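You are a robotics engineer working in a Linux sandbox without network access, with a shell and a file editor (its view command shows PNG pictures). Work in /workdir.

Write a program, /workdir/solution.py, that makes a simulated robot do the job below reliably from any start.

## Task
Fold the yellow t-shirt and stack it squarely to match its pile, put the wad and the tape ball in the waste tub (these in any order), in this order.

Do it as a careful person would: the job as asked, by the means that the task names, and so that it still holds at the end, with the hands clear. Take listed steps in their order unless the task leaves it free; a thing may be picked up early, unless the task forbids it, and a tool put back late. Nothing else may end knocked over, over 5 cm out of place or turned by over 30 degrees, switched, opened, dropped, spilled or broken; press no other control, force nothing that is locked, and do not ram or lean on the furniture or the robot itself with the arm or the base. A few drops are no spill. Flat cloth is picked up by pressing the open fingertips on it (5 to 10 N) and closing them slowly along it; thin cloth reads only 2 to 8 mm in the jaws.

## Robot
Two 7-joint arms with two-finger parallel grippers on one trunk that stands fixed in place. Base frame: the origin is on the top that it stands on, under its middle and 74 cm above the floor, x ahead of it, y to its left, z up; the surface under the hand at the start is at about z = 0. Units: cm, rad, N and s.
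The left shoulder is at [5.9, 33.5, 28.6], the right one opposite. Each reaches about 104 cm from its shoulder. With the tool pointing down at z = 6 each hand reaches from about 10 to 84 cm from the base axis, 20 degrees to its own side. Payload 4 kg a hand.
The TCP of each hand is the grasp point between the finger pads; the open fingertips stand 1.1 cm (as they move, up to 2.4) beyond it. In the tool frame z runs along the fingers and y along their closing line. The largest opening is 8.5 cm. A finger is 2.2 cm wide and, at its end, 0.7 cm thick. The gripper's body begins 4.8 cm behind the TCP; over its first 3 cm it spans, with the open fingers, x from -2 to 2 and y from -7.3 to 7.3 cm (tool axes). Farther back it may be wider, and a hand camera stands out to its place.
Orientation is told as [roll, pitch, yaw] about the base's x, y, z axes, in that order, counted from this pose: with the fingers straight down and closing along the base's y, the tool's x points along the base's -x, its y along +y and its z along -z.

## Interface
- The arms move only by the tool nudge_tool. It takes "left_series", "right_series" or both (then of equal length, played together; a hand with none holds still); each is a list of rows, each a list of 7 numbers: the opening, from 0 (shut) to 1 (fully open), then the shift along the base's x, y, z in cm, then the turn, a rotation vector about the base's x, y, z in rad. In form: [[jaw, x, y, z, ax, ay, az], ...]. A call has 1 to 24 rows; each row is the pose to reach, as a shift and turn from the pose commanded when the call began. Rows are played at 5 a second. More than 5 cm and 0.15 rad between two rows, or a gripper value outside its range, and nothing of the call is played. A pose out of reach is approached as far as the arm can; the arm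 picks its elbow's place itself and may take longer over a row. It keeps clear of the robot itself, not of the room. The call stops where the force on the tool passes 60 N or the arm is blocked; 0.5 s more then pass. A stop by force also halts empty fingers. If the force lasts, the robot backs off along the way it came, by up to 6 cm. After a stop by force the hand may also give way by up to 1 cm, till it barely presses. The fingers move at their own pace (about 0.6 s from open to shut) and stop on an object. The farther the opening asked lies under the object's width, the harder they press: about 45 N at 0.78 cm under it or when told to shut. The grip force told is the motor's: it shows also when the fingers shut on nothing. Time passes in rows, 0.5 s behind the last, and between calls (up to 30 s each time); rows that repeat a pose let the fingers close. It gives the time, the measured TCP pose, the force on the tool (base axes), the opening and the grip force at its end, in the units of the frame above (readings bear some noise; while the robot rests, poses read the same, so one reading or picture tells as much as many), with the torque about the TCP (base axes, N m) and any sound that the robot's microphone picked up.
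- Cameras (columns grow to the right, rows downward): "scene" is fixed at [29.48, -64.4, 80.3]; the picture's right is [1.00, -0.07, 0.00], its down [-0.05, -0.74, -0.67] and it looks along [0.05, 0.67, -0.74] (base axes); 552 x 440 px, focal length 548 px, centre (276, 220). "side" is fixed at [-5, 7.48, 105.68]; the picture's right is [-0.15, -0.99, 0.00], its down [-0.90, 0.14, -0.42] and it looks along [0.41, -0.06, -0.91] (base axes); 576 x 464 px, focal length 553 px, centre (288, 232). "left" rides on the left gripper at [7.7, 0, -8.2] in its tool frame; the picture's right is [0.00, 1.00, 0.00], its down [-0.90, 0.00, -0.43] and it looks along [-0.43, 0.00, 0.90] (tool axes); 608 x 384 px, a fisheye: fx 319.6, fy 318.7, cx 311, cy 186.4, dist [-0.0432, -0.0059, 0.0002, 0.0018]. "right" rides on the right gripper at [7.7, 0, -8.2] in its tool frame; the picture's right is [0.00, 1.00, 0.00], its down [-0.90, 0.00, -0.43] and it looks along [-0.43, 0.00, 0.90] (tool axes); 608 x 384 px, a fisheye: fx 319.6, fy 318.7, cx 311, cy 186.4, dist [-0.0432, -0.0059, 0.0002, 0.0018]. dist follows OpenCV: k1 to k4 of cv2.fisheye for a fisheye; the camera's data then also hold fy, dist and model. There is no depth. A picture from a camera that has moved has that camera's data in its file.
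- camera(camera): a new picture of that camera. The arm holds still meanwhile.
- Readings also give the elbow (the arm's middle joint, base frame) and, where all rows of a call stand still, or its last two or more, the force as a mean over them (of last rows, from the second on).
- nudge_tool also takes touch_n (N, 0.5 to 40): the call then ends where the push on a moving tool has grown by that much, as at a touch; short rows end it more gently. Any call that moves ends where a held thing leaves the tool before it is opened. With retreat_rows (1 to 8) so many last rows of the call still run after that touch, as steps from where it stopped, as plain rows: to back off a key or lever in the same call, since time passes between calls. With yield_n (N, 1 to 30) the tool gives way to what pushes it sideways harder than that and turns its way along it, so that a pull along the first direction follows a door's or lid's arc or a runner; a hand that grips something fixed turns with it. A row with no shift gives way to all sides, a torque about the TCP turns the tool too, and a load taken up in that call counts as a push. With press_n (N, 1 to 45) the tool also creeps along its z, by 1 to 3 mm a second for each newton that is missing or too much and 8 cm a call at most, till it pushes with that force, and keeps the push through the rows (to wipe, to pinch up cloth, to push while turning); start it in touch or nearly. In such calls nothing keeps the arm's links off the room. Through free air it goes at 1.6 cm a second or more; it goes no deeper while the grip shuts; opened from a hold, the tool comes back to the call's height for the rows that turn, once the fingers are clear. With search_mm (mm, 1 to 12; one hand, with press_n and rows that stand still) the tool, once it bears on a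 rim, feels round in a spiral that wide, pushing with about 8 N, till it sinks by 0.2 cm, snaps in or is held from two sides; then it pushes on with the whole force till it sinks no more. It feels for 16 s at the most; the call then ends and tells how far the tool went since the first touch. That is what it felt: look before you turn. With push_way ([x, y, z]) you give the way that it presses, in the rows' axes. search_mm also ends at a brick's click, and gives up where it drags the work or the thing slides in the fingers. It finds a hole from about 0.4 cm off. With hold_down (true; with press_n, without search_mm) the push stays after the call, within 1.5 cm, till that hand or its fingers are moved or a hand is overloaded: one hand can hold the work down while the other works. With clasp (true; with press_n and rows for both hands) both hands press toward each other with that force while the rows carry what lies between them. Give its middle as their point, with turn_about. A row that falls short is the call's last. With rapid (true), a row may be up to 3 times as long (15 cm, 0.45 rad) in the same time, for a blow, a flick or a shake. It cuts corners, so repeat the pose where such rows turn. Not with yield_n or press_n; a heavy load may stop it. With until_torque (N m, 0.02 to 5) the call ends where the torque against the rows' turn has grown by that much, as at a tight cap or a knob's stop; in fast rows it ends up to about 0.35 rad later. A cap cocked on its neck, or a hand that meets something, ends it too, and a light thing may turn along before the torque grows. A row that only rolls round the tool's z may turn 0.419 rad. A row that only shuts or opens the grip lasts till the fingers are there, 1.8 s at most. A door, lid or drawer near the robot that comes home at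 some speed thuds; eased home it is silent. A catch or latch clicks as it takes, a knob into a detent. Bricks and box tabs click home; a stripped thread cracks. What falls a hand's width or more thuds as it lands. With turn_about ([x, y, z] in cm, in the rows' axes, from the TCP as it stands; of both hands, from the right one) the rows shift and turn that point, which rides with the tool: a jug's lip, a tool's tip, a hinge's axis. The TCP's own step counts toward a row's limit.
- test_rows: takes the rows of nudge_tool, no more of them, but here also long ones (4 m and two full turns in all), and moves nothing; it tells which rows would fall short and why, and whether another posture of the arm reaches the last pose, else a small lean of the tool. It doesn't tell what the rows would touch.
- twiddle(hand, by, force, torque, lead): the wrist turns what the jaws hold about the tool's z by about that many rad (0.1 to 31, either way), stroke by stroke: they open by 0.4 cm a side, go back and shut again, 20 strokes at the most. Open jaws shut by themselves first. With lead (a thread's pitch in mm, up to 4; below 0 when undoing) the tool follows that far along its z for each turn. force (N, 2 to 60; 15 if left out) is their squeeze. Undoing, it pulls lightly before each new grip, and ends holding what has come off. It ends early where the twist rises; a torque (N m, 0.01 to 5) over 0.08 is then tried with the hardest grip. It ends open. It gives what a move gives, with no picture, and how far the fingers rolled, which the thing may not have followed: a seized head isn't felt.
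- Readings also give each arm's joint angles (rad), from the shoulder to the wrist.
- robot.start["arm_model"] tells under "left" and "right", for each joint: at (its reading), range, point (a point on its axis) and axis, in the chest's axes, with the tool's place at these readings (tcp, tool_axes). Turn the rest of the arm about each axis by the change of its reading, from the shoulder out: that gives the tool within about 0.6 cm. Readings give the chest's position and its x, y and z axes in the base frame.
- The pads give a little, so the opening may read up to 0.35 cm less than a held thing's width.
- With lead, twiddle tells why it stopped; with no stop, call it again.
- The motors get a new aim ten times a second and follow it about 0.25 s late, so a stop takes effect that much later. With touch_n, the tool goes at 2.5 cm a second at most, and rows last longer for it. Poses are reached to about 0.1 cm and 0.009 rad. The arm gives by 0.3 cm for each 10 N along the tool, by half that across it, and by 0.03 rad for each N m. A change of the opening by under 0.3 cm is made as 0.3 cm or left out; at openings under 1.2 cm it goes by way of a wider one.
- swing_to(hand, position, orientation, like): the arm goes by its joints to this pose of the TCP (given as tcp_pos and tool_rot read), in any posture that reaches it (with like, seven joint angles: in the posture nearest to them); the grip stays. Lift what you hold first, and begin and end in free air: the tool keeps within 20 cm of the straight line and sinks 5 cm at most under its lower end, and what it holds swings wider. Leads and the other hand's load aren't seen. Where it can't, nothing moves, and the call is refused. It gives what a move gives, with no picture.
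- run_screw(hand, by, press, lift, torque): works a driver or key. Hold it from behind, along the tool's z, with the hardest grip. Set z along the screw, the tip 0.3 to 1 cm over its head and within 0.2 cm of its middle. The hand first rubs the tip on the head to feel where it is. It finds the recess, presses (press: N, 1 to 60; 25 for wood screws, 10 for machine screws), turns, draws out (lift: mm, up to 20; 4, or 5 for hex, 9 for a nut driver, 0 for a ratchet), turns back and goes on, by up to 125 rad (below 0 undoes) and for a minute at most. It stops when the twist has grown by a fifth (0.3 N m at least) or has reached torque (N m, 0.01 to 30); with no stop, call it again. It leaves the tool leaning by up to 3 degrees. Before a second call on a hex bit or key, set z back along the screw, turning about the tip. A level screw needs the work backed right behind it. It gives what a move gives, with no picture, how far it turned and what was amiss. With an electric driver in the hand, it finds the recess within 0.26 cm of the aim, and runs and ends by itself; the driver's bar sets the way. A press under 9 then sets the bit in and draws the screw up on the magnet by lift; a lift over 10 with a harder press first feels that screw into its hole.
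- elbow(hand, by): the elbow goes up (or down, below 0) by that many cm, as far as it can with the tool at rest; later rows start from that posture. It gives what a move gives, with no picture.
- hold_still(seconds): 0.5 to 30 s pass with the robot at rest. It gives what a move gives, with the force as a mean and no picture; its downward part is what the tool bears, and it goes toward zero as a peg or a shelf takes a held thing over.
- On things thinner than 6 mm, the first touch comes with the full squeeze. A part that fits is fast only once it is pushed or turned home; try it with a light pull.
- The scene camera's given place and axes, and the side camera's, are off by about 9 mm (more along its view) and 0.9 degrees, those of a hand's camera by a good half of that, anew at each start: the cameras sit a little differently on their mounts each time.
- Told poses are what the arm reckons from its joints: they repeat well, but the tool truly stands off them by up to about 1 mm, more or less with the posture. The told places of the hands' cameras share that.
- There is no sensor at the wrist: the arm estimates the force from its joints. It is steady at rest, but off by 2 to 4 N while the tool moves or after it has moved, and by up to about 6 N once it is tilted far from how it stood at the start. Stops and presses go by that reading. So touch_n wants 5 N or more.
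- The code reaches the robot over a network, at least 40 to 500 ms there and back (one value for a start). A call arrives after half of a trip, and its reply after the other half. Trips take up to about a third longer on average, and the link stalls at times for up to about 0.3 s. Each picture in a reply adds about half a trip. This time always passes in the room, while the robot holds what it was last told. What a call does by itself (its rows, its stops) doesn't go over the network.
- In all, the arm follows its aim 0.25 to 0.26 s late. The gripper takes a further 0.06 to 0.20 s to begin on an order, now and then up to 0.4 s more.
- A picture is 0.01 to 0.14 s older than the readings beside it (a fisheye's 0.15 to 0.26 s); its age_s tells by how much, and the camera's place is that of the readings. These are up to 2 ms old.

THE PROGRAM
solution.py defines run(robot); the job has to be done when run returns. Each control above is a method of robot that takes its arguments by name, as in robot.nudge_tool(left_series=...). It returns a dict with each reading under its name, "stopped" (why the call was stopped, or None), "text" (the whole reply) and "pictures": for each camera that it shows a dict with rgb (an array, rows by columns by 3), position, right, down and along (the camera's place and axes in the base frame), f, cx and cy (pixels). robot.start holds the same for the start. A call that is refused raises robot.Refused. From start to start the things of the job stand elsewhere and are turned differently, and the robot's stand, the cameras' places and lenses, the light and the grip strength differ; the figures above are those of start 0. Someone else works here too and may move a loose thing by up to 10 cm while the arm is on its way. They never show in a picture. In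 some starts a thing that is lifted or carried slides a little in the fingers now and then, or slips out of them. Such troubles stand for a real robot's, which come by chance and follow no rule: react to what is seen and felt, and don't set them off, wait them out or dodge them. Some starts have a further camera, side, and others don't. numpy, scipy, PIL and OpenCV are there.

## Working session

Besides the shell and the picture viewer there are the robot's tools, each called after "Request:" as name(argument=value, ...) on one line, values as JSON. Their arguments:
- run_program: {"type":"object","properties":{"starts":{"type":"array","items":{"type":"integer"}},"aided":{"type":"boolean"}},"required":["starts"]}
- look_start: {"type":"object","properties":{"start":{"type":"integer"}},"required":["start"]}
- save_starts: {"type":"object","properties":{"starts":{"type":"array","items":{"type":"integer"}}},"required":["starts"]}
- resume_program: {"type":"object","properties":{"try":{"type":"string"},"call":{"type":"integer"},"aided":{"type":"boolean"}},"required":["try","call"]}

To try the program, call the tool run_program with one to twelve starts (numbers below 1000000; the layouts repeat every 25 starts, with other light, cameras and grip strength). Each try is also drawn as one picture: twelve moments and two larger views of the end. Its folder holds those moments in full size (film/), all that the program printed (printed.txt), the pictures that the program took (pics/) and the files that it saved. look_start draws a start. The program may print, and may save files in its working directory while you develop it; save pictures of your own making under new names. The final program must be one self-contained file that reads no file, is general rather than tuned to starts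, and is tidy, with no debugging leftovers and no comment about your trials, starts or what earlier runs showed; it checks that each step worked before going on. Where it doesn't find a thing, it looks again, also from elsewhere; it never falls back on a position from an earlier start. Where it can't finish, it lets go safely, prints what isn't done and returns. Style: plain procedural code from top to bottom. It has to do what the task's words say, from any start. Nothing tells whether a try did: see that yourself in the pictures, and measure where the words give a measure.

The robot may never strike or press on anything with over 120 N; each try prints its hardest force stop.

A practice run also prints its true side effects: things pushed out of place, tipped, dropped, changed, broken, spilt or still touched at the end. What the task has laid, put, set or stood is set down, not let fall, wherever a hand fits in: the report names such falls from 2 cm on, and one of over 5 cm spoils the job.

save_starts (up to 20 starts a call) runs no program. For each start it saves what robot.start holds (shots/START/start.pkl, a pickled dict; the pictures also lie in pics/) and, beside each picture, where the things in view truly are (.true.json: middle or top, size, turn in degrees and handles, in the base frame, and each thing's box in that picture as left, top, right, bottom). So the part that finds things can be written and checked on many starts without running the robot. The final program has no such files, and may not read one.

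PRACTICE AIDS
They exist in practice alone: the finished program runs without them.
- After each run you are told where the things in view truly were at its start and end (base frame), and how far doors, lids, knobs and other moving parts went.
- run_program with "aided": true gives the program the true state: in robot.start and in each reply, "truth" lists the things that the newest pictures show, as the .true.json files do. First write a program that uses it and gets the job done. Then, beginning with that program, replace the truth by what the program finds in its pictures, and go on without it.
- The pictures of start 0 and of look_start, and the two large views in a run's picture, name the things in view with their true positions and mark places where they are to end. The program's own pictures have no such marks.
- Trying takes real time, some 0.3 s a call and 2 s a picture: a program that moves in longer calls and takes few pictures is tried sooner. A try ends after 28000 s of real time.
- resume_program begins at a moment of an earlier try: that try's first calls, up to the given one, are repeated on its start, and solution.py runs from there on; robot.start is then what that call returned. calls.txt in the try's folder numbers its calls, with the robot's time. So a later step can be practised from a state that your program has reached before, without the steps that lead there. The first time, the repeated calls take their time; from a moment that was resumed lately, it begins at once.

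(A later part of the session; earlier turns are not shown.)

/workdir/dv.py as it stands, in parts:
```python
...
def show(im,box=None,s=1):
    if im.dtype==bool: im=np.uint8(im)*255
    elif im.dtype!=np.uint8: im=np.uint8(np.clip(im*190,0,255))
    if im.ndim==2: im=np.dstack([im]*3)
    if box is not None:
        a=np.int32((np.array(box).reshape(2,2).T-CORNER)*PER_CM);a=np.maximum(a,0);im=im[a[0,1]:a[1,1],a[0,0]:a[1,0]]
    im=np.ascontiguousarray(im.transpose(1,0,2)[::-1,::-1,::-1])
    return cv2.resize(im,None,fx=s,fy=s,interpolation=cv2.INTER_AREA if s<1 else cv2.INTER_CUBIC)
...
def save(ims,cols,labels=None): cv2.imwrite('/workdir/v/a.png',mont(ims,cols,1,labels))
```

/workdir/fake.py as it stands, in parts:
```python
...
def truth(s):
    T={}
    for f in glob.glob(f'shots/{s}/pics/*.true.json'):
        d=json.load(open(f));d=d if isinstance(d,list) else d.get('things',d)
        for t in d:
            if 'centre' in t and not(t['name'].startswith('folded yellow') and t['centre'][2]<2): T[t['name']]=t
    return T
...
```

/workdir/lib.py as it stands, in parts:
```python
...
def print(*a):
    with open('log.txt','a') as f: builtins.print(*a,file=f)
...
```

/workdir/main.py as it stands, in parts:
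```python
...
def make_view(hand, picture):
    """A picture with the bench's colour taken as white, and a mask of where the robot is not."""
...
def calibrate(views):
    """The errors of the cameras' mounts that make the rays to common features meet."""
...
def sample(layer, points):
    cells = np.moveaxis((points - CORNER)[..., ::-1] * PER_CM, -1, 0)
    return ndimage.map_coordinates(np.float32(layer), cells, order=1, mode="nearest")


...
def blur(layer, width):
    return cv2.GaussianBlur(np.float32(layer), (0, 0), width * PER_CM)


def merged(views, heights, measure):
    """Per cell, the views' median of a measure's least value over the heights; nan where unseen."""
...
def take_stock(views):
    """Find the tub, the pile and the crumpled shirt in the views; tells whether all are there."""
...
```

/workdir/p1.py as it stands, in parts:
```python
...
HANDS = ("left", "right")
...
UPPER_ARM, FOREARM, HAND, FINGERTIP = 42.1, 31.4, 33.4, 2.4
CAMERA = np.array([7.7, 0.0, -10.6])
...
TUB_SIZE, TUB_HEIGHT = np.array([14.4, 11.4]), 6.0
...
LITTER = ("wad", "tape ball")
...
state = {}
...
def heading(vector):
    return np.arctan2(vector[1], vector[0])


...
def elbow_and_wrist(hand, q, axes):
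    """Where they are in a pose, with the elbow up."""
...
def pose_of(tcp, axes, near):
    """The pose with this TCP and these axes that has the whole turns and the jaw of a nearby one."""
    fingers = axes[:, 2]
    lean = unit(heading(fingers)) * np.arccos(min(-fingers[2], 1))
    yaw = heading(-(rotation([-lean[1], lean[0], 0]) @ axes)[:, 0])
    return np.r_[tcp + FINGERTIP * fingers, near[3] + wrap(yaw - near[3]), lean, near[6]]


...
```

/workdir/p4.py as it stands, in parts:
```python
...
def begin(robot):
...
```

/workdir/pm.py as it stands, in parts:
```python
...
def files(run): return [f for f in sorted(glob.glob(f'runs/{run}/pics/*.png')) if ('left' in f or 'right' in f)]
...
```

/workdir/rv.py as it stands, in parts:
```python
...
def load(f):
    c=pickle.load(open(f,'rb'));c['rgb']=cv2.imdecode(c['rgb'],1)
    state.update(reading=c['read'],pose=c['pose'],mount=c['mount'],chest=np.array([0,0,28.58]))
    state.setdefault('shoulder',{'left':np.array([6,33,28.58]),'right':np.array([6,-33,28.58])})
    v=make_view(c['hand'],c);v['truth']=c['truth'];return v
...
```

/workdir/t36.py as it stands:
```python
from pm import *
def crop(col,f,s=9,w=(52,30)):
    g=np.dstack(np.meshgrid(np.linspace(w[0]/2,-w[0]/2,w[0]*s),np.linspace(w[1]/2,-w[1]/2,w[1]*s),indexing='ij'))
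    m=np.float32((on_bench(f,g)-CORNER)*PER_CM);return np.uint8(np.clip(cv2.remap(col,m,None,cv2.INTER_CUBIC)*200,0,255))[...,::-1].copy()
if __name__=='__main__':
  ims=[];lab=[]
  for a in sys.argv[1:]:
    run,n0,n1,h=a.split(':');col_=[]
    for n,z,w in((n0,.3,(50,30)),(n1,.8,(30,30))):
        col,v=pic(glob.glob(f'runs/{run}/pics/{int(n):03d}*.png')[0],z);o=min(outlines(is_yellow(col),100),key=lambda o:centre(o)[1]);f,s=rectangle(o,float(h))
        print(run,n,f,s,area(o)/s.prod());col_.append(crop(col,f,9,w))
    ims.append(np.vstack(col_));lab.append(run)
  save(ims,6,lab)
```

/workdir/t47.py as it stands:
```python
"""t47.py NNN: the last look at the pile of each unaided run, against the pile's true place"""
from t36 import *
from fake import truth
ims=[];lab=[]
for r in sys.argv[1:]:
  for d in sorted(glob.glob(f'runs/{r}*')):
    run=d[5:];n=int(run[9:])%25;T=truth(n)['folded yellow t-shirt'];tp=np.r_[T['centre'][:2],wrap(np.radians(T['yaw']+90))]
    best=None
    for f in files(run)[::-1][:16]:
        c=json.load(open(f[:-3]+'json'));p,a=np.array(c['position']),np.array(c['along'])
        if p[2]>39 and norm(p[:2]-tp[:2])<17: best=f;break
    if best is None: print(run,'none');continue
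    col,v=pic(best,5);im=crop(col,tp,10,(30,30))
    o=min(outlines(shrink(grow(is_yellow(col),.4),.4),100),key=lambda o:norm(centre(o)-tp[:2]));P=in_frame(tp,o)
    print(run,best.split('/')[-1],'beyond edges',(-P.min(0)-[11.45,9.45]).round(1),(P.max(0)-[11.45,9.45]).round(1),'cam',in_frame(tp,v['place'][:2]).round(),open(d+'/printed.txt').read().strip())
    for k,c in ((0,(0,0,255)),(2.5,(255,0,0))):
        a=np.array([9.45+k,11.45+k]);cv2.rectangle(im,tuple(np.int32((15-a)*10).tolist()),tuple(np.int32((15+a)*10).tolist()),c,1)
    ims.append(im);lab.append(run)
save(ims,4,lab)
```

Request:
run_program(starts=[413,405,407,408,410,414,415,419,420,421,423,424])

```text
start 413: the program ran to its end; ended at 687 s after 165 calls; force stops 0; side effects: none; picture: runs/050_start413/film.png
truly, at the start (base frame, cm): yellow t-shirt middle [9.3, -12.2, 3.2], its own corners (two of the hem, then the upper outer ends) [[3.4, -6.9, 0.1], [9.1, -11.5, 0.1], [5.7, -22.7, 0.1], [11.0, -2.9, 0.1]], the middle of its top edge [13.5, -19.8, 0.5], 21% lying open; wad middle [42.3, 15.0, 1.8], turned -69.0 degrees; waste tub top [57.1, 38.7, 0.4], turned -135.0 degrees; tape ball middle [48.6, 0.7, 1.7], turned 28.0 degrees; folded yellow t-shirt middle [31.0, 33.1, 3.1], turned -138.0 degrees; returned parcel middle [58.4, -8.9, 3.0], turned -136.0 degrees; returned parcel middle [38.6, -28.7, 3.8], turned -134.0 degrees; folded yellow t-shirt middle [30.9, 33.2, 1.0], turned -141.0 degrees; waste tub middle [57.1, 38.7, 3.0], turned -135.0 degrees
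truly, at the end (base frame, cm): yellow t-shirt middle [30.3, 32.7, 5.5], its own corners (two of the hem, then the upper outer ends) [[39.5, 29.2, 5.0], [29.5, 19.7, 4.5], [27.3, 26.8, 5.8], [35.5, 29.9, 5.7]], the middle of its top edge [37.0, 23.1, 4.0], 29% lying open; wad middle [59.2, 40.0, 2.2], turned -159.0 degrees; waste tub top [57.1, 38.7, 0.4], turned -135.0 degrees; tape ball middle [55.3, 37.6, 2.1], turned -42.0 degrees; returned parcel middle [38.6, -28.7, 3.8], turned -134.0 degrees; waste tub middle [57.1, 38.7, 3.0], turned -135.0 degrees; returned parcel middle [58.4, -8.9, 3.0], turned -136.0 degrees; folded yellow t-shirt middle [31.0, 33.1, 3.1], turned -138.0 degrees; folded yellow t-shirt middle [30.9, 33.2, 1.0], turned -141.0 degrees; returned parcel middle [77.5, 10.2, 5.0], turned -133.0 degrees; returned parcel middle [19.5, -47.8, 2.8], turned -133.0 degrees

start 405: the program ran to its end; ended at 559 s after 149 calls; force stops 0; side effects: none; picture: runs/050_start405/film.png
truly, at the start (base frame, cm): yellow t-shirt middle [32.8, -30.0, 3.2], its own corners (two of the hem, then the upper outer ends) [[24.9, -30.5, 0.1], [32.1, -29.6, 0.1], [37.9, -39.8, 0.1], [27.2, -22.4, 0.1]], the middle of its top edge [41.2, -32.1, 0.5], 21% lying open; wad middle [43.0, 11.4, 1.8], turned 132.0 degrees; waste tub top [38.0, 42.7, 0.4], turned -90.0 degrees; tape ball middle [55.6, 10.8, 1.7], turned -67.0 degrees; folded yellow t-shirt middle [23.9, 14.2, 3.1], turned -72.0 degrees; folded yellow t-shirt middle [23.7, 14.9, 1.0], turned -74.0 degrees; waste tub middle [38.0, 42.7, 3.0], turned -90.0 degrees; returned parcel middle [72.6, 10.0, 3.0], turned -91.0 degrees; returned parcel middle [72.6, 37.0, 5.0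], turned -88.0 degrees; returned parcel middle [72.6, -18.0, 3.8], turned -89.0 degrees
truly, at the end (base frame, cm): yellow t-shirt middle [22.5, 14.2, 5.4], its own corners (two of the hem, then the upper outer ends) [[29.5, 21.5, 5.2], [33.4, 11.3, 4.7], [25.1, 10.3, 5.2], [25.5, 21.1, 5.7]], the middle of its top edge [33.5, 18.0, 4.3], 28% lying open; wad middle [38.5, 45.8, 2.2], turned 45.0 degrees; waste tub top [38.0, 42.7, 0.4], turned -90.0 degrees; tape ball middle [37.2, 40.7, 2.1], turned -154.0 degrees; waste tub middle [38.0, 42.7, 3.0], turned -90.0 degrees; returned parcel middle [72.6, -45.0, 2.8], turned -88.0 degrees; folded yellow t-shirt middle [23.9, 14.2, 3.1], turned -72.0 degrees; returned parcel middle [72.6, -18.0, 3.8], turned -89.0 degrees; folded yellow t-shirt middle [23.7, 14.9, 1.0], turned -74.0 degrees; green shorts middle [30.1, -64.2, 4.0], its own corners (two of the hem, then the upper outer ends) [[35.8, -82.6, 3.3], [37.3, -80.8, 4.2], [45.4, -69.4, 3.3], [45.3, -70.5, 4.3]], the middle of its top edge [46.1, -51.5, 4.9], 33% lying open; returned parcel middle [72.6, 37.0, 5.0], turned -88.0 degrees; folded green shorts middle [32.4, -66.9, 2.4], turned -89.0 degrees; folded green shorts middle [30.5, -67.2, 0.8], turned -91.0 degrees

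start 407: the program ran to its end; ended at 594 s after 157 calls; force stops 0; side effects: none; picture: runs/050_start407/film.png
truly, at the start (base frame, cm): yellow t-shirt middle [31.7, -29.7, 3.2], its own corners (two of the hem, then the upper outer ends) [[23.8, -30.8, 0.1], [31.0, -29.4, 0.1], [37.5, -39.1, 0.1], [25.5, -22.5, 0.1]], the middle of its top edge [40.3, -31.2, 0.5], 21% lying open; wad middle [57.9, 23.5, 1.8], turned 177.0 degrees; waste tub top [38.0, 42.7, 0.4], turned -90.0 degrees; tape ball middle [48.4, 12.9, 1.7], turned -97.0 degrees; folded yellow t-shirt middle [27.1, 20.3, 3.1], turned -90.0 degrees; folded yellow t-shirt middle [26.9, 20.5, 1.0], turned -92.0 degrees; waste tub middle [38.0, 42.7, 3.0], turned -90.0 degrees; returned parcel middle [72.6, 10.0, 3.0], turned -91.0 degrees; returned parcel middle [72.6, -18.0, 3.8], turned -89.0 degrees; returned parcel middle [72.6, 37.0, 5.0], turned -88.0 degrees
truly, at the end (base frame, cm): yellow t-shirt middle [26.1, 20.8, 5.5], its own corners (two of the hem, then the upper outer ends) [[35.5, 23.3, 5.1], [34.3, 14.7, 5.7], [30.2, 13.9, 6.2], [31.1, 26.3, 5.7]], the middle of its top edge [37.6, 22.1, 4.3], 28% lying open; wad middle [38.5, 45.8, 2.2], turned 85.0 degrees; waste tub top [38.0, 42.7, 0.4], turned -90.0 degrees; tape ball middle [37.5, 40.9, 2.1], turned 174.0 degrees; waste tub middle [38.0, 42.7, 3.0], turned -90.0 degrees; folded yellow t-shirt middle [26.9, 20.6, 3.1], turned -89.0 degrees; folded yellow t-shirt middle [26.9, 20.7, 1.0], turned -92.0 degrees; returned parcel middle [72.6, -45.0, 2.8], turned -88.0 degrees; returned parcel middle [72.6, -18.0, 3.8], turned -89.0 degrees; green shorts middle [30.0, -64.2, 4.0], its own corners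 (two of the hem, then the upper outer ends) [[35.7, -82.6, 3.3], [37.3, -80.8, 4.2], [45.3, -69.5, 3.3], [45.3, -70.5, 4.3]], the middle of its top edge [46.1, -51.5, 4.9], 33% lying open; returned parcel middle [72.6, 37.0, 5.0], turned -88.0 degrees; folded green shorts middle [32.4, -66.9, 2.4], turned -89.0 degrees; folded green shorts middle [30.4, -67.2, 0.8], turned -91.0 degrees

start 408: the program ran to its end; ended at 591 s after 148 calls; force stops 0; side effects: none; picture: runs/050_start408/film.png
truly, at the start (base frame, cm): yellow t-shirt middle [38.6, -34.3, 3.2], its own corners (two of the hem, then the upper outer ends) [[30.8, -35.7, 0.1], [37.9, -34.1, 0.1], [44.6, -43.6, 0.1], [32.2, -27.3, 0.1]], the middle of its top edge [47.2, -35.6, 0.5], 21% lying open; wad middle [47.3, 10.3, 1.8], turned -165.0 degrees; waste tub top [38.0, 37.7, 0.4], turned -90.0 degrees; tape ball middle [59.7, 18.8, 1.7], turned 20.0 degrees; returned parcel middle [72.6, -23.0, 3.8], turned -89.0 degrees; folded yellow t-shirt middle [21.4, 11.7, 3.1], turned -105.0 degrees; folded yellow t-shirt middle [21.2, 11.9, 1.0], turned -107.0 degrees; waste tub middle [38.0, 37.7, 3.0], turned -90.0 degrees; returned parcel middle [72.6, 5.0, 3.0], turned -91.0 degrees; returned parcel middle [72.6, 32.0, 5.0], turned -88.0 degrees
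truly, at the end (base frame, cm): yellow t-shirt middle [20.9, 12.0, 5.4], its own corners (two of the hem, then the upper outer ends) [[30.4, 17.7, 4.3], [26.6, 0.6, 4.9], [21.2, 9.2, 5.7], [25.6, 14.5, 4.9]], the middle of its top edge [32.9, 9.2, 4.2], 33% lying open; wad middle [38.7, 40.5, 2.2], turned 93.0 degrees; waste tub top [38.0, 37.7, 0.4], turned -90.0 degrees; tape ball middle [37.8, 35.8, 2.1], turned -70.0 degrees; waste tub middle [38.0, 37.7, 3.0], turned -90.0 degrees; returned parcel middle [72.6, -23.0, 3.8], turned -89.0 degrees; folded yellow t-shirt middle [21.4, 11.7, 3.1], turned -105.0 degrees; folded yellow t-shirt middle [21.2, 11.9, 1.0], turned -107.0 degrees; returned parcel middle [72.6, -50.0, 2.8], turned -88.0 degrees; green shorts middle [30.0, -69.2, 4.0], its own corners (two of the hem, then the upper outer ends) [[35.7, -87.6, 3.3], [37.3, -85.8, 4.2], [45.3, -74.5, 3.3], [45.3, -75.5, 4.3]], the middle of its top edge [46.1, -56.5, 4.9], 33% lying open; folded green shorts middle [32.4, -71.9, 2.4], turned -89.0 degrees; folded green shorts middle [30.4, -72.2, 0.8], turned -91.0 degrees

start 410: the program ran to its end; ended at 76 s after 43 calls; force stops 0; side effects: none; picture: runs/050_start410/film.png
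truly, at the start (base frame, cm): yellow t-shirt middle [44.5, -24.7, 3.2], its own corners (two of the hem, then the upper outer ends) [[36.6, -25.7, 0.1], [43.8, -24.4, 0.1], [50.2, -34.2, 0.1], [38.5, -17.4, 0.1]], the middle of its top edge [53.0, -26.3, 0.5], 21% lying open; wad middle [46.5, 18.3, 1.8], turned 84.0 degrees; waste tub top [38.0, 47.7, 0.4], turned -90.0 degrees; tape ball middle [50.2, 25.9, 1.7], turned -23.0 degrees; folded yellow t-shirt middle [27.7, 17.0, 3.1], turned -67.0 degrees; waste tub middle [38.0, 47.7, 3.0], turned -90.0 degrees; folded yellow t-shirt middle [27.4, 17.2, 1.0], turned -69.0 degrees; returned parcel middle [72.6, 42.0, 5.0], turned -88.0 degrees; returned parcel middle [72.6, 15.0, 3.0], turned -91.0 degrees
truly, at the end (base frame, cm): yellow t-shirt middle [44.5, -24.7, 3.2], its own corners (two of the hem, then the upper outer ends) [[36.6, -25.7, 0.1], [43.8, -24.4, 0.1], [50.2, -34.2, 0.1], [38.5, -17.4, 0.1]], the middle of its top edge [53.0, -26.3, 0.5], 21% lying open; wad middle [46.5, 18.3, 1.8], turned 84.0 degrees; waste tub top [38.0, 47.7, 0.4], turned -90.0 degrees; tape ball middle [50.2, 25.9, 1.7], turned -23.0 degrees; returned parcel middle [72.6, -13.0, 3.8], turned -89.0 degrees; folded yellow t-shirt middle [27.7, 17.0, 3.1], turned -67.0 degrees; folded yellow t-shirt middle [27.4, 17.2, 1.0], turned -69.0 degrees; returned parcel middle [72.6, -40.0, 2.8], turned -88.0 degrees; returned parcel middle [72.6, 15.0, 3.0], turned -91.0 degrees; waste tub middle [38.0, 47.7, 3.0], turned -90.0 degrees
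Stopped: a hand cannot get to its place.
Not done: the shirt is not neatly on its pile; the wad is not in the tub; the tape ball is not in the tub.

start 414: the program ran to its end; ended at 583 s after 150 calls; force stops 0; side effects: none; picture: runs/050_start414/film.png
truly, at the start (base frame, cm): yellow t-shirt middle [41.5, -28.4, 3.2], its own corners (two of the hem, then the upper outer ends) [[33.6, -27.9, 0.1], [40.9, -28.0, 0.1], [45.2, -38.8, 0.1], [36.9, -20.1, 0.1]], the middle of its top edge [49.6, -31.7, 0.5], 21% lying open; wad middle [47.9, 13.0, 1.8], turned -18.0 degrees; waste tub top [38.0, 42.7, 0.4], turned -90.0 degrees; tape ball middle [57.7, 19.1, 1.7], turned 73.0 degrees; folded yellow t-shirt middle [21.8, 14.9, 3.1], turned -86.0 degrees; folded yellow t-shirt middle [21.9, 15.4, 1.0], turned -88.0 degrees; returned parcel middle [72.6, -18.0, 3.8], turned -89.0 degrees; waste tub middle [38.0, 42.7, 3.0], turned -90.0 degrees; returned parcel middle [72.6, 10.0, 3.0], turned -91.0 degrees; returned parcel middle [72.6, 37.0, 5.0], turned -88.0 degrees
truly, at the end (base frame, cm): yellow t-shirt middle [21.5, 15.3, 5.5], its own corners (two of the hem, then the upper outer ends) [[30.1, 21.4, 4.6], [29.1, 11.4, 5.2], [22.9, 11.0, 5.9], [25.5, 22.0, 5.4]], the middle of its top edge [33.4, 15.4, 4.0], 29% lying open; wad middle [38.5, 45.7, 2.2], turned -101.0 degrees; waste tub top [38.0, 42.7, 0.4], turned -90.0 degrees; tape ball middle [38.3, 40.8, 2.1], turned -19.0 degrees; waste tub middle [38.0, 42.7, 3.0], turned -90.0 degrees; returned parcel middle [72.6, -45.0, 2.8], turned -88.0 degrees; returned parcel middle [72.6, -18.0, 3.8], turned -89.0 degrees; folded yellow t-shirt middle [21.8, 14.9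, 3.1], turned -86.0 degrees; green shorts middle [30.0, -64.2, 4.0], its own corners (two of the hem, then the upper outer ends) [[35.7, -82.6, 3.3], [37.3, -80.8, 4.2], [45.3, -69.5, 3.3], [45.3, -70.5, 4.3]], the middle of its top edge [46.1, -51.5, 4.9], 33% lying open; folded yellow t-shirt middle [21.9, 15.4, 1.0], turned -88.0 degrees; returned parcel middle [72.6, 37.0, 5.0], turned -88.0 degrees; folded green shorts middle [32.4, -66.9, 2.4], turned -89.0 degrees; folded green shorts middle [30.4, -67.2, 0.8], turned -91.0 degrees

start 415: the program ran to its end; ended at 575 s after 148 calls; force stops 0; side effects: none; picture: runs/050_start415/film.png
truly, at the start (base frame, cm): yellow t-shirt middle [34.5, -28.7, 3.2], its own corners (two of the hem, then the upper outer ends) [[26.6, -28.3, 0.1], [33.9, -28.3, 0.1], [38.4, -39.1, 0.1], [29.8, -20.5, 0.1]], the middle of its top edge [42.6, -31.9, 0.5], 20% lying open; wad middle [51.0, 19.1, 1.8], turned 14.0 degrees; waste tub top [38.0, 42.7, 0.4], turned -90.0 degrees; tape ball middle [53.9, 7.8, 1.7], turned 165.0 degrees; folded yellow t-shirt middle [22.5, 11.5, 3.1], turned -73.0 degrees; returned parcel middle [72.6, -18.0, 3.8], turned -89.0 degrees; folded yellow t-shirt middle [22.3, 12.2, 1.0], turned -75.0 degrees; waste tub middle [38.0, 42.7, 3.0], turned -90.0 degrees
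truly, at the end (base frame, cm): yellow t-shirt middle [22.2, 11.3, 5.4], its own corners (two of the hem, then the upper outer ends) [[29.9, 18.2, 4.9], [32.0, 7.8, 4.7], [25.8, 7.6, 5.2], [24.7, 17.5, 5.1]], the middle of its top edge [33.2, 15.5, 4.2], 29% lying open; wad middle [38.4, 45.4, 2.2], turned -78.0 degrees; waste tub top [38.0, 42.7, 0.4], turned -90.0 degrees; tape ball middle [37.8, 40.7, 2.1], turned 72.0 degrees; waste tub middle [38.0, 42.7, 3.0], turned -90.0 degrees; returned parcel middle [72.6, -45.0, 2.8], turned -88.0 degrees; returned parcel middle [72.6, -18.0, 3.8], turned -89.0 degrees; green shorts middle [30.0, -64.2, 4.0], its own corners (two of the hem, then the upper outer ends) [[35.7, -82.6, 3.3], [37.3, -80.8, 4.2], [45.3, -69.5, 3.3], [45.3, -70.5, 4.3]], the middle of its top edge [46.1, -51.5, 4.9], 33% lying open; folded yellow t-shirt middle [22.4, 11.5, 3.1], turned -73.0 degrees; folded green shorts middle [32.4, -66.9, 2.4], turned -89.0 degrees; returned parcel middle [72.6, 37.0, 5.0], turned -88.0 degrees; folded green shorts middle [30.4, -67.2, 0.8], turned -91.0 degrees; folded yellow t-shirt middle [22.3, 12.2, 1.0], turned -75.0 degrees

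start 419: the program ran to its end; ended at 582 s after 146 calls; force stops 0; side effects: none; picture: runs/050_start419/film.png
truly, at the start (base frame, cm): yellow t-shirt middle [42.4, -27.9, 3.2], its own corners (two of the hem, then the upper outer ends) [[34.6, -28.6, 0.1], [41.8, -27.5, 0.1], [47.8, -37.6, 0.1], [36.7, -20.4, 0.1]], the middle of its top edge [50.9, -29.8, 0.5], 21% lying open; wad middle [58.3, 23.2, 1.8], turned -110.0 degrees; waste tub top [38.0, 42.7, 0.4], turned -90.0 degrees; tape ball middle [49.2, 22.8, 1.7], turned 156.0 degrees; folded yellow t-shirt middle [30.0, 19.3, 3.1], turned -108.0 degrees; waste tub middle [38.0, 42.7, 3.0], turned -90.0 degrees; folded yellow t-shirt middle [29.9, 19.9, 1.0], turned -111.0 degrees; returned parcel middle [72.6, 37.0, 5.0], turned -88.0 degrees; returned parcel middle [72.6, 10.0, 3.0], turned -91.0 degrees
truly, at the end (base frame, cm): yellow t-shirt middle [29.9, 19.4, 5.4], its own corners (two of the hem, then the upper outer ends) [[39.6, 20.6, 5.4], [36.7, 10.7, 5.3], [29.5, 15.9, 5.1], [31.3, 18.8, 4.9]], the middle of its top edge [40.3, 15.0, 4.3], 30% lying open; wad middle [38.7, 45.6, 2.2], turned 162.0 degrees; waste tub top [38.0, 42.7, 0.4], turned -90.0 degrees; tape ball middle [38.0, 40.8, 2.1], turned 66.0 degrees; waste tub middle [38.0, 42.7, 3.0], turned -90.0 degrees; folded yellow t-shirt middle [30.0, 19.3, 3.1], turned -108.0 degrees; folded yellow t-shirt middle [29.9, 19.9, 1.0], turned -111.0 degrees; returned parcel middle [72.6, -45.0, 2.8], turned -88.0 degrees; returned parcel middle [72.6, -18.0, 3.8], turned -89.0 degrees; green shorts middle [30.0, -64.2, 4.0], its own corners (two of the hem, then the upper outer ends) [[35.7, -82.6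, 3.3], [37.3, -80.8, 4.2], [45.3, -69.5, 3.3], [45.3, -70.5, 4.3]], the middle of its top edge [46.1, -51.5, 4.9], 33% lying open; returned parcel middle [72.6, 37.0, 5.0], turned -88.0 degrees; folded green shorts middle [32.4, -66.9, 2.4], turned -89.0 degrees; folded green shorts middle [30.4, -67.2, 0.8], turned -91.0 degrees

start 420: the program ran to its end; ended at 582 s after 155 calls; force stops 0; side effects: none; picture: runs/050_start420/film.png
truly, at the start (base frame, cm): yellow t-shirt middle [30.0, -23.8, 3.2], its own corners (two of the hem, then the upper outer ends) [[22.2, -24.9, 0.1], [29.3, -23.5, 0.1], [35.8, -33.2, 0.1], [23.9, -16.6, 0.1]], the middle of its top edge [38.6, -25.3, 0.5], 20% lying open; wad middle [48.1, 18.4, 1.8], turned 43.0 degrees; waste tub top [33.0, 47.7, 0.4], turned -90.0 degrees; tape ball middle [40.1, 32.7, 1.7], turned -175.0 degrees; returned parcel middle [67.6, 42.0, 5.0], turned -88.0 degrees; waste tub middle [33.0, 47.7, 3.0], turned -90.0 degrees; returned parcel middle [67.6, 15.0, 3.0], turned -91.0 degrees; folded yellow t-shirt middle [25.6, 16.4, 3.1], turned -80.0 degrees; folded yellow t-shirt middle [25.6, 17.3, 1.0], turned -82.0 degrees; returned parcel middle [67.6, -13.0, 3.8], turned -89.0 degrees
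truly, at the end (base frame, cm): yellow t-shirt middle [25.2, 16.3, 5.5], its own corners (two of the hem, then the upper outer ends) [[31.5, 24.9, 5.5], [34.7, 11.4, 5.1], [27.6, 12.3, 5.0], [29.7, 16.6, 6.3]], the middle of its top edge [36.8, 18.3, 4.2], 30% lying open; wad middle [33.6, 50.3, 2.2], turned -48.0 degrees; waste tub top [33.0, 47.7, 0.4], turned -90.0 degrees; tape ball middle [31.7, 46.1, 2.1], turned 73.0 degrees; waste tub middle [33.0, 47.7, 3.0], turned -90.0 degrees; returned parcel middle [67.6, -40.0, 2.8], turned -88.0 degrees; folded yellow t-shirt middle [25.6, 16.4, 3.1], turned -80.0 degrees; returned parcel middle [67.6, -13.0, 3.8], turned -89.0 degrees; green shorts middle [25.0, -59.2, 4.0], its own corners (two of the hem, then the upper outer ends) [[30.7, -77.6, 3.3], [32.3, -75.8, 4.2], [40.3, -64.4, 3.3], [40.3, -65.5, 4.3]], the middle of its top edge [41.1, -46.5, 4.9], 33% lying open; folded yellow t-shirt middle [25.6, 17.3, 1.0], turned -82.0 degrees; folded green shorts middle [27.4, -61.9, 2.4], turned -89.0 degrees; folded green shorts middle [25.4, -62.2, 0.8], turned -91.0 degrees; returned parcel middle [67.6, 42.0, 5.0], turned -88.0 degrees; returned parcel middle [67.6, -67.0, 5.5], turned -91.0 degrees

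start 421: the program ran to its end; ended at 607 s after 156 calls; force stops 0; side effects: none; picture: runs/050_start421/film.png
truly, at the start (base frame, cm): yellow t-shirt middle [45.1, -29.0, 3.2], its own corners (two of the hem, then the upper outer ends) [[37.2, -29.7, 0.1], [44.4, -28.7, 0.1], [50.3, -38.7, 0.1], [39.3, -21.5, 0.1]], the middle of its top edge [53.5, -31.0, 0.5], 20% lying open; wad middle [46.1, 10.0, 1.8], turned 180.0 degrees; waste tub top [38.0, 42.7, 0.4], turned -90.0 degrees; tape ball middle [56.4, 10.9, 1.7], turned 174.0 degrees; folded yellow t-shirt middle [26.8, 18.5, 3.1], turned -111.0 degrees; returned parcel middle [72.6, -18.0, 3.8], turned -89.0 degrees; folded yellow t-shirt middle [26.6, 19.2, 1.0], turned -114.0 degrees; returned parcel middle [72.6, -45.0, 2.8], turned -88.0 degrees; returned parcel middle [72.6, 10.0, 3.0], turned -91.0 degrees; waste tub middle [38.0, 42.7, 3.0], turned -90.0 degrees
truly, at the end (base frame, cm): yellow t-shirt middle [25.6, 19.0, 5.8], its own corners (two of the hem, then the upper outer ends) [[35.2, 21.7, 5.5], [29.0, 11.6, 4.8], [26.6, 14.6, 6.4], [29.6, 22.5, 6.4]], the middle of its top edge [37.1, 13.6, 4.2], 28% lying open; wad middle [38.5, 45.3, 2.2], turned 84.0 degrees; waste tub top [38.0, 42.7, 0.4], turned -90.0 degrees; tape ball middle [37.7, 40.6, 2.1], turned 82.0 degrees; waste tub middle [38.0, 42.7, 3.0], turned -90.0 degrees; folded yellow t-shirt middle [26.8, 18.5, 3.1], turned -111.0 degrees; folded yellow t-shirt middle [26.6, 19.2, 1.0], turned -114.0 degrees; returned parcel middle [72.6, -45.0, 2.8], turned -88.0 degrees; returned parcel middle [72.6, -18.0, 3.8], turned -89.0 degrees; green shorts middle [30.0, -64.2, 4.0], its own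 corners (two of the hem, then the upper outer ends) [[35.7, -82.6, 3.3], [37.3, -80.8, 4.2], [45.3, -69.5, 3.3], [45.3, -70.5, 4.3]], the middle of its top edge [46.1, -51.5, 4.9], 33% lying open; returned parcel middle [72.6, 37.0, 5.0], turned -88.0 degrees; folded green shorts middle [32.4, -66.9, 2.4], turned -89.0 degrees; folded green shorts middle [30.4, -67.2, 0.8], turned -91.0 degrees

start 423: the program ran to its end; ended at 597 s after 146 calls; force stops 0; side effects: none; picture: runs/050_start423/film.png
truly, at the start (base frame, cm): yellow t-shirt middle [41.8, -28.4, 3.2], its own corners (two of the hem, then the upper outer ends) [[33.9, -28.9, 0.1], [41.1, -28.0, 0.1], [46.8, -38.2, 0.1], [36.3, -20.7, 0.1]], the middle of its top edge [50.2, -30.6, 0.5], 20% lying open; wad middle [48.8, 28.2, 1.8], turned -17.0 degrees; waste tub top [38.0, 42.7, 0.4], turned -90.0 degrees; tape ball middle [52.8, 17.6, 1.7], turned 91.0 degrees; folded yellow t-shirt middle [26.4, 18.4, 3.1], turned -82.0 degrees; folded yellow t-shirt middle [26.4, 19.2, 1.0], turned -85.0 degrees; waste tub middle [38.0, 42.7, 3.0], turned -90.0 degrees
truly, at the end (base frame, cm): yellow t-shirt middle [25.6, 19.2, 5.5], its own corners (two of the hem, then the upper outer ends) [[34.2, 25.4, 5.0], [35.4, 15.3, 5.1], [27.8, 14.0, 5.9], [25.6, 22.5, 6.0]], the middle of its top edge [36.7, 21.0, 4.3], 28% lying open; wad middle [38.6, 45.7, 2.2], turned -102.0 degrees; waste tub top [38.0, 42.7, 0.4], turned -90.0 degrees; tape ball middle [38.2, 40.7, 2.1], turned 8.0 degrees; waste tub middle [38.0, 42.7, 3.0], turned -90.0 degrees; folded yellow t-shirt middle [26.3, 18.5, 3.1], turned -82.0 degrees; folded yellow t-shirt middle [26.4, 19.3, 1.0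], turned -85.0 degrees; returned parcel middle [72.6, -45.0, 2.8], turned -88.0 degrees; returned parcel middle [72.6, -18.0, 3.8], turned -89.0 degrees; green shorts middle [30.0, -64.2, 4.0], its own corners (two of the hem, then the upper outer ends) [[35.7, -82.6, 3.3], [37.3, -80.8, 4.2], [45.3, -69.5, 3.3], [45.3, -70.5, 4.3]], the middle of its top edge [46.1, -51.5, 4.9], 33% lying open; returned parcel middle [72.6, 37.0, 5.0], turned -88.0 degrees; folded green shorts middle [32.4, -66.9, 2.4], turned -89.0 degrees; folded green shorts middle [30.4, -67.2, 0.8], turned -91.0 degrees

start 424: the program ran to its end; ended at 584 s after 147 calls; force stops 0; side effects: none; picture: runs/050_start424/film.png
truly, at the start (base frame, cm): yellow t-shirt middle [43.1, -29.3, 3.2], its own corners (two of the hem, then the upper outer ends) [[35.2, -29.6, 0.1], [42.4, -28.9, 0.1], [47.9, -39.3, 0.1], [37.8, -21.5, 0.1]], the middle of its top edge [51.4, -31.7, 0.5], 20% lying open; wad middle [48.5, 4.1, 1.8], turned 116.0 degrees; waste tub top [38.0, 42.7, 0.4], turned -90.0 degrees; tape ball middle [53.2, 26.6, 1.7], turned -16.0 degrees; returned parcel middle [72.6, -18.0, 3.8], turned -89.0 degrees; folded yellow t-shirt middle [27.9, 20.5, 3.1], turned -113.0 degrees; folded yellow t-shirt middle [27.7, 21.4, 1.0], turned -116.0 degrees; returned parcel middle [72.6, -45.0, 2.8], turned -88.0 degrees; waste tub middle [38.0, 42.7, 3.0], turned -90.0 degrees; returned parcel middle [72.6, 10.0, 3.0], turned -91.0 degrees
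truly, at the end (base frame, cm): yellow t-shirt middle [26.9, 21.2, 5.5], its own corners (two of the hem, then the upper outer ends) [[37.4, 20.8, 4.8], [32.6, 13.8, 4.7], [25.3, 18.4, 5.8], [32.5, 23.7, 5.7]], the middle of its top edge [37.5, 16.3, 4.3], 28% lying open; wad middle [38.5, 45.6, 2.2], turned 27.0 degrees; waste tub top [38.0, 42.7, 0.4], turned -90.0 degrees; tape ball middle [37.4, 40.5, 2.1], turned -108.0 degrees; waste tub middle [38.0, 42.7, 3.0], turned -90.0 degrees; folded yellow t-shirt middle [27.9, 20.5, 3.1], turned -113.0 degrees; folded yellow t-shirt middle [27.7, 21.4, 1.0], turned -116.0 degrees; returned parcel middle [72.6, -45.0, 2.8], turned -88.0 degrees; returned parcel middle [72.6, -18.0, 3.8], turned -89.0 degrees; green shorts middle [30.0, -64.2, 4.0], its own corners (two of the hem, then the upper outer ends) [[35.7, -82.6, 3.3], [37.3, -80.8, 4.2], [45.3, -69.5, 3.3], [45.3, -70.5, 4.3]], the middle of its top edge [46.1, -51.5, 4.9], 33% lying open; returned parcel middle [72.6, 37.0, 5.0], turned -88.0 degrees; folded green shorts middle [32.4, -66.9, 2.4], turned -89.0 degrees; folded green shorts middle [30.4, -67.2, 0.8], turned -91.0 degrees
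```

```bash
cd /workdir && mkdir -p bak/r050 && cp p?.py solution.py bak/r050/; python t47.py 050 | grep -v 410; cat runs/050_start410/calls.txt | tr '\n' ';'; ls runs/050_start410/pics/*.png
```

```text
050_start405 142_right.png beyond edges [ 0.2 -0.5] [-0.7  0.6] cam [-0.  0.] 
050_start407 155_left.png beyond edges [ 0.5 -0.6] [-0.4  1.2] cam [-11.  -3.] 
050_start408 145_left.png beyond edges [-0.7  1.7] [2.  1.8] cam [0. 1.] 
Not done: the shirt is not neatly on its pile; the wad is not in the tub; the tape ball is not in the tub.
050_start413 157_left.png beyond edges [-0.8  2. ] [ 1.1 -0.2] cam [0. 0.] 
050_start414 146_left.png beyond edges [-1.  -0.2] [1.5 0.3] cam [-0.  0.] 
050_start415 141_right.png beyond edges [-0.3  0.9] [1.2 0.3] cam [-0.  0.] 
050_start419 145_left.png beyond edges [-0.3  0.9] [-0.  1.] cam [-0.  0.] 
050_start420 153_left.png beyond edges [-0.1  2.2] [0.8 0. ] cam [-0.  0.] 
050_start421 154_left.png beyond edges [0.7 0.1] [ 0.5 -0.8] cam [ -2. -10.] 
050_start423 144_left.png beyond edges [-0.6 -0.5] [0.2 1.6] cam [-0.  0.] 
050_start424 142_left.png beyond edges [ 0.1 -0.5] [-0.1 -0.2] cam [-0.  0.] 
1 2.4 s swing_to;2 6.2 s swing_to;3 9.5 s swing_to;4 9.7 s camera;5 10.0 s camera;6 16.2 s swing_to;7 21.8 s swing_to;8 21.9 s camera;9 22.2 s camera;10 39.1 s swing_to;11 42.9 s swing_to;12 45.1 s swing_to;13 49.0 s swing_to;14 52.5 s swing_to;15 56.5 s swing_to;16 59.8 s swing_to;17 61.3 s elbow;18 62.7 s nudge_tool;19 63.7 s elbow;20 64.6 s nudge_tool;21 65.5 s elbow;22 66.4 s nudge_tool;23 67.3 s elbow;24 68.2 s nudge_tool;25 69.1 s elbow;26 70.0 s nudge_tool;27 71.0 s elbow;28 71.8 s nudge_tool;29 72.8 s elbow;30 73.6 s nudge_tool;31 76.3 s nudge_tool;runs/050_start410/pics/000_left.png
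runs/050_start410/pics/000_right.png
runs/050_start410/pics/000_scene.png
runs/050_start410/pics/000_side.png
runs/050_start410/pics/005_left.png
runs/050_start410/pics/006_right.png
runs/050_start410/pics/011_left.png
runs/050_start410/pics/012_right.png
```

View /workdir/v/a.png

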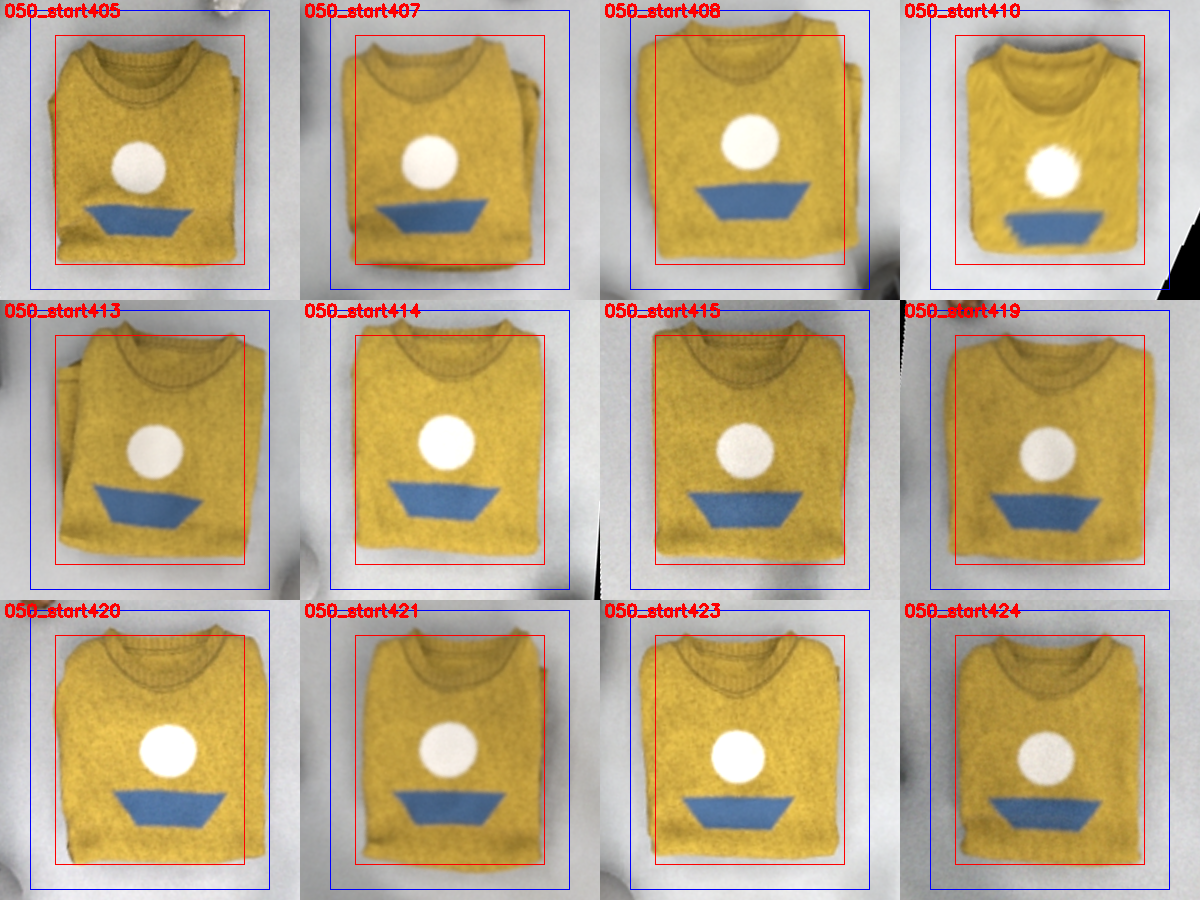

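View /workdir/runs/050_start410/film.png

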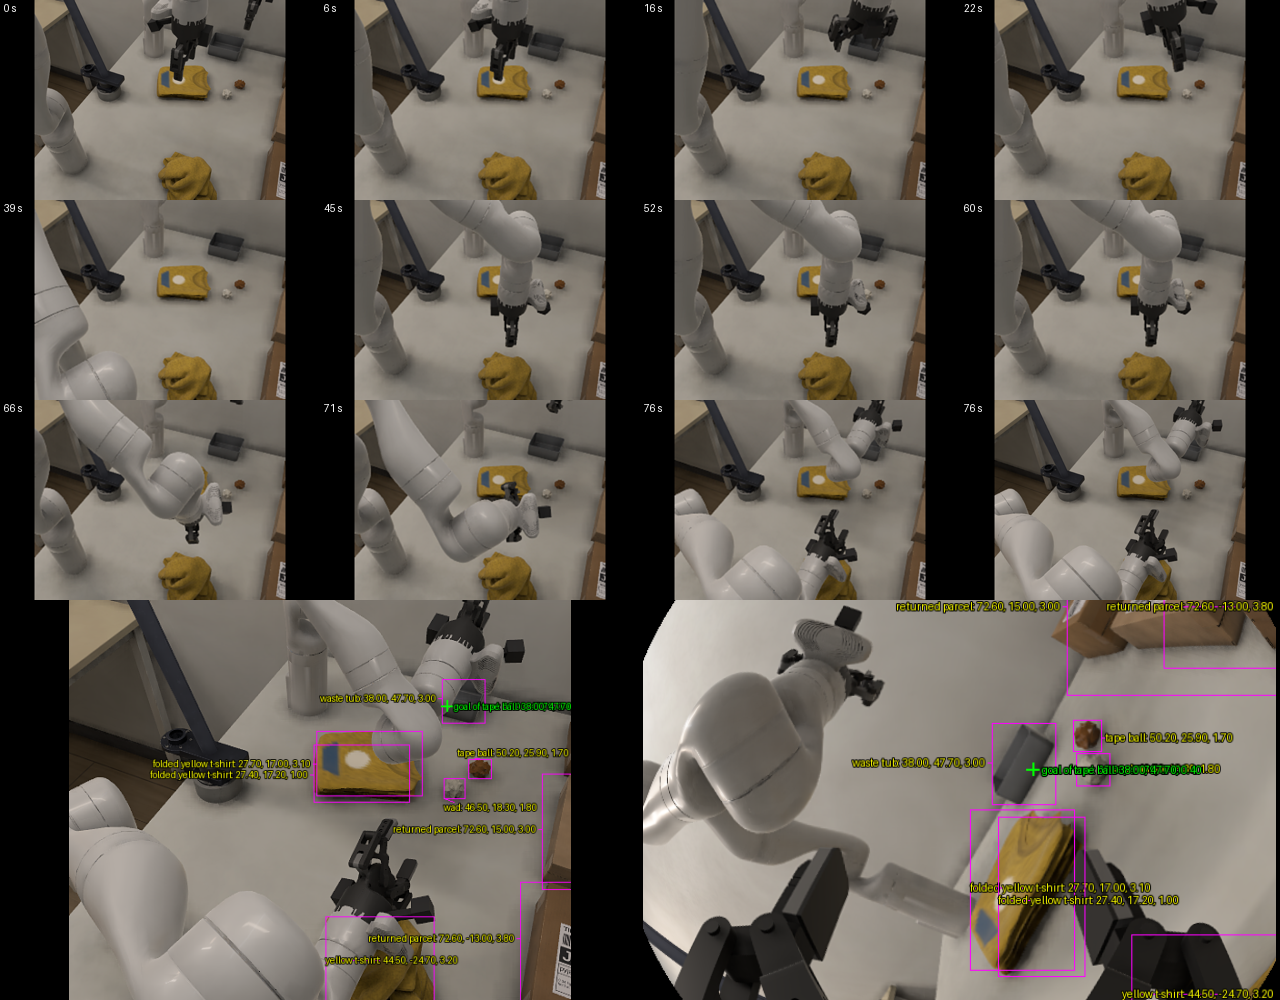

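```bash
cd /workdir && cat > t49.py <<'E'
"""t49.py NNN: replay the survey of unaided runs from their pictures"""
from pm import *
from fake import truth
from multiprocessing import Pool
def views_of(run,k=6):
    n=int(run[9:])%25;start=pickle.load(open(f'shots/{n}/start.pkl','rb'));begin(type('R',(),{'start':start}));F=files(run)[:k];V=[]
    for pair in zip(F[::2],F[1::2]):
        C={h:{**json.load(open(f[:-3]+'json')),'rgb':cv2.imread(f)[...,::-1]} for h,f in zip(HANDS,pair)};r={}
        for h,c in C.items():
            A=np.array([c['right'],c['down'],c['along']]).T@np.array([[0,1,0],[-.902,0,-.431],[-.431,0,.902]]);tip=np.array(c['position'])-A@CAMERA
            state['pose'][h]=q=pose_of(tip-FINGERTIP*A[:,2],A,state['pose'][h]);r[h+'_elbow']=elbow_and_wrist(h,q,A)[0]
        state['reading']=r;V+=[make_view(h,c) for h,c in C.items()]
    return V
def one(d):
    run=d[5:];T=truth(int(run[9:])%25);V=views_of(run);ok=take_stock(V);c=lambda k:np.array(T[k]['centre'][:2])
    if not ok: return f'{run} not found'
    P=state['parcels'][0]
    return f"{run} ahead {np.degrees(heading(P)):.1f} depth-tub {P[2]-c('waste tub')@P[:2]:.1f} tub {state['tub'][:2]-c('waste tub')} pile {state['pile'][0][:2]-c('folded yellow t-shirt')} "+' '.join(f"{k} {None if state[k] is None else (state[k]-c(k)).round(1)}" for k in LITTER)
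if __name__=='__main__':
    np.set_printoptions(precision=1)
    with Pool(6) as p: print('\n'.join(p.map(one,[d for r in sys.argv[1:] for d in sorted(glob.glob(f'runs/{r}*'))])))
E
OMP_NUM_THREADS=1 python t49.py 050
```

```text
050_start405 ahead 0.0 depth-tub 29.0 tub [ 0. -0.] pile [-0.8  0.5] wad [-0.1 -0.3] tape ball [0.1 0. ]
050_start407 ahead 0.5 depth-tub 28.6 tub [-0.3 -0.4] pile [-0.4  0.1] wad [-0.3 -0.1] tape ball [0.  0.1]
050_start408 ahead 0.5 depth-tub 28.7 tub [-0.3 -0. ] pile [-0.7  0.2] wad [-0.1 -0.2] tape ball [-0.2  0.1]
050_start410 ahead 0.0 depth-tub 28.8 tub [-12.7 -98.4] pile [-0.5  0.3] wad [  0.5 -75.7] tape ball None
050_start413 ahead -45.5 depth-tub 29.3 tub [-0.1 -0. ] pile [0.1 0.4] wad [0.1 0. ] tape ball [ 0.  -0.1]
050_start414 ahead 0.0 depth-tub 29.0 tub [ 0. -0.] pile [-0.5  0.6] wad [-0.1  0.1] tape ball [0. 0.]
050_start415 ahead 0.0 depth-tub 29.0 tub [-0.3 -0. ] pile [-0.5  0. ] wad [-0.2 -0.1] tape ball [0.1 0.1]
050_start419 ahead 0.0 depth-tub 29.0 tub [ 0. -0.] pile [-0.1  0.6] wad [ 0.1 -0.2] tape ball [ 0.1 -0.1]
050_start420 ahead 0.0 depth-tub 29.0 tub [-0.3 -0.4] pile [-0.4  0.2] wad [-0.1 -0. ] tape ball [ 0.2 -0. ]
050_start421 ahead 0.0 depth-tub 29.0 tub [-0.3 -0. ] pile [-0.4  0.3] wad [-0.  -0.3] tape ball [ 0.2 -0.1]
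050_start423 ahead -0.5 depth-tub 29.4 tub [ 0.3 -0. ] pile [-0.4  0.4] wad [ 0. -0.] tape ball [ 0.  -0.1]
050_start424 ahead 0.0 depth-tub 29.0 tub [ 0.  -0.4] pile [-0.2  0.4] wad [-0.2 -0.3] tape ball [-0.1 -0.3]
```

```bash
cd /workdir && python - <<'E'
from t49 import *
V=views_of('050_start410');calibrate(V)
dark = merged(V, (0, TUB_HEIGHT), lambda colour: 1 - colour.max(2))
tinted = merged(V, (3,), lambda colour: blur(np.ptp(colour, 2) / (colour.max(2) + 0.05), 0.3))
lk=blur((dark > 0.3) & (tinted < 0.25), 4)
ims=[show(np.nan_to_num(x),s=.45) for x in(dark,2*tinted,lk)]+[cv2.resize(np.uint8(np.clip(v['colour']*190,0,255))[...,::-1],(432,273)) for v in V[1::2]]
save(ims,3)
for p in([38,47.7],[25.3,-50.7],[30,-55]): print([sample(np.nan_to_num(x),np.array([p])) for x in(dark,tinted,lk)])
E
```

```text
[array([0.5], dtype=float32), array([0.09], dtype=float32), array([0.89], dtype=float32)]
[array([0.4], dtype=float32), array([0.2], dtype=float32), array([0.83], dtype=float32)]
[array([0.4], dtype=float32), array([0.2], dtype=float32), array([0.95], dtype=float32)]
```

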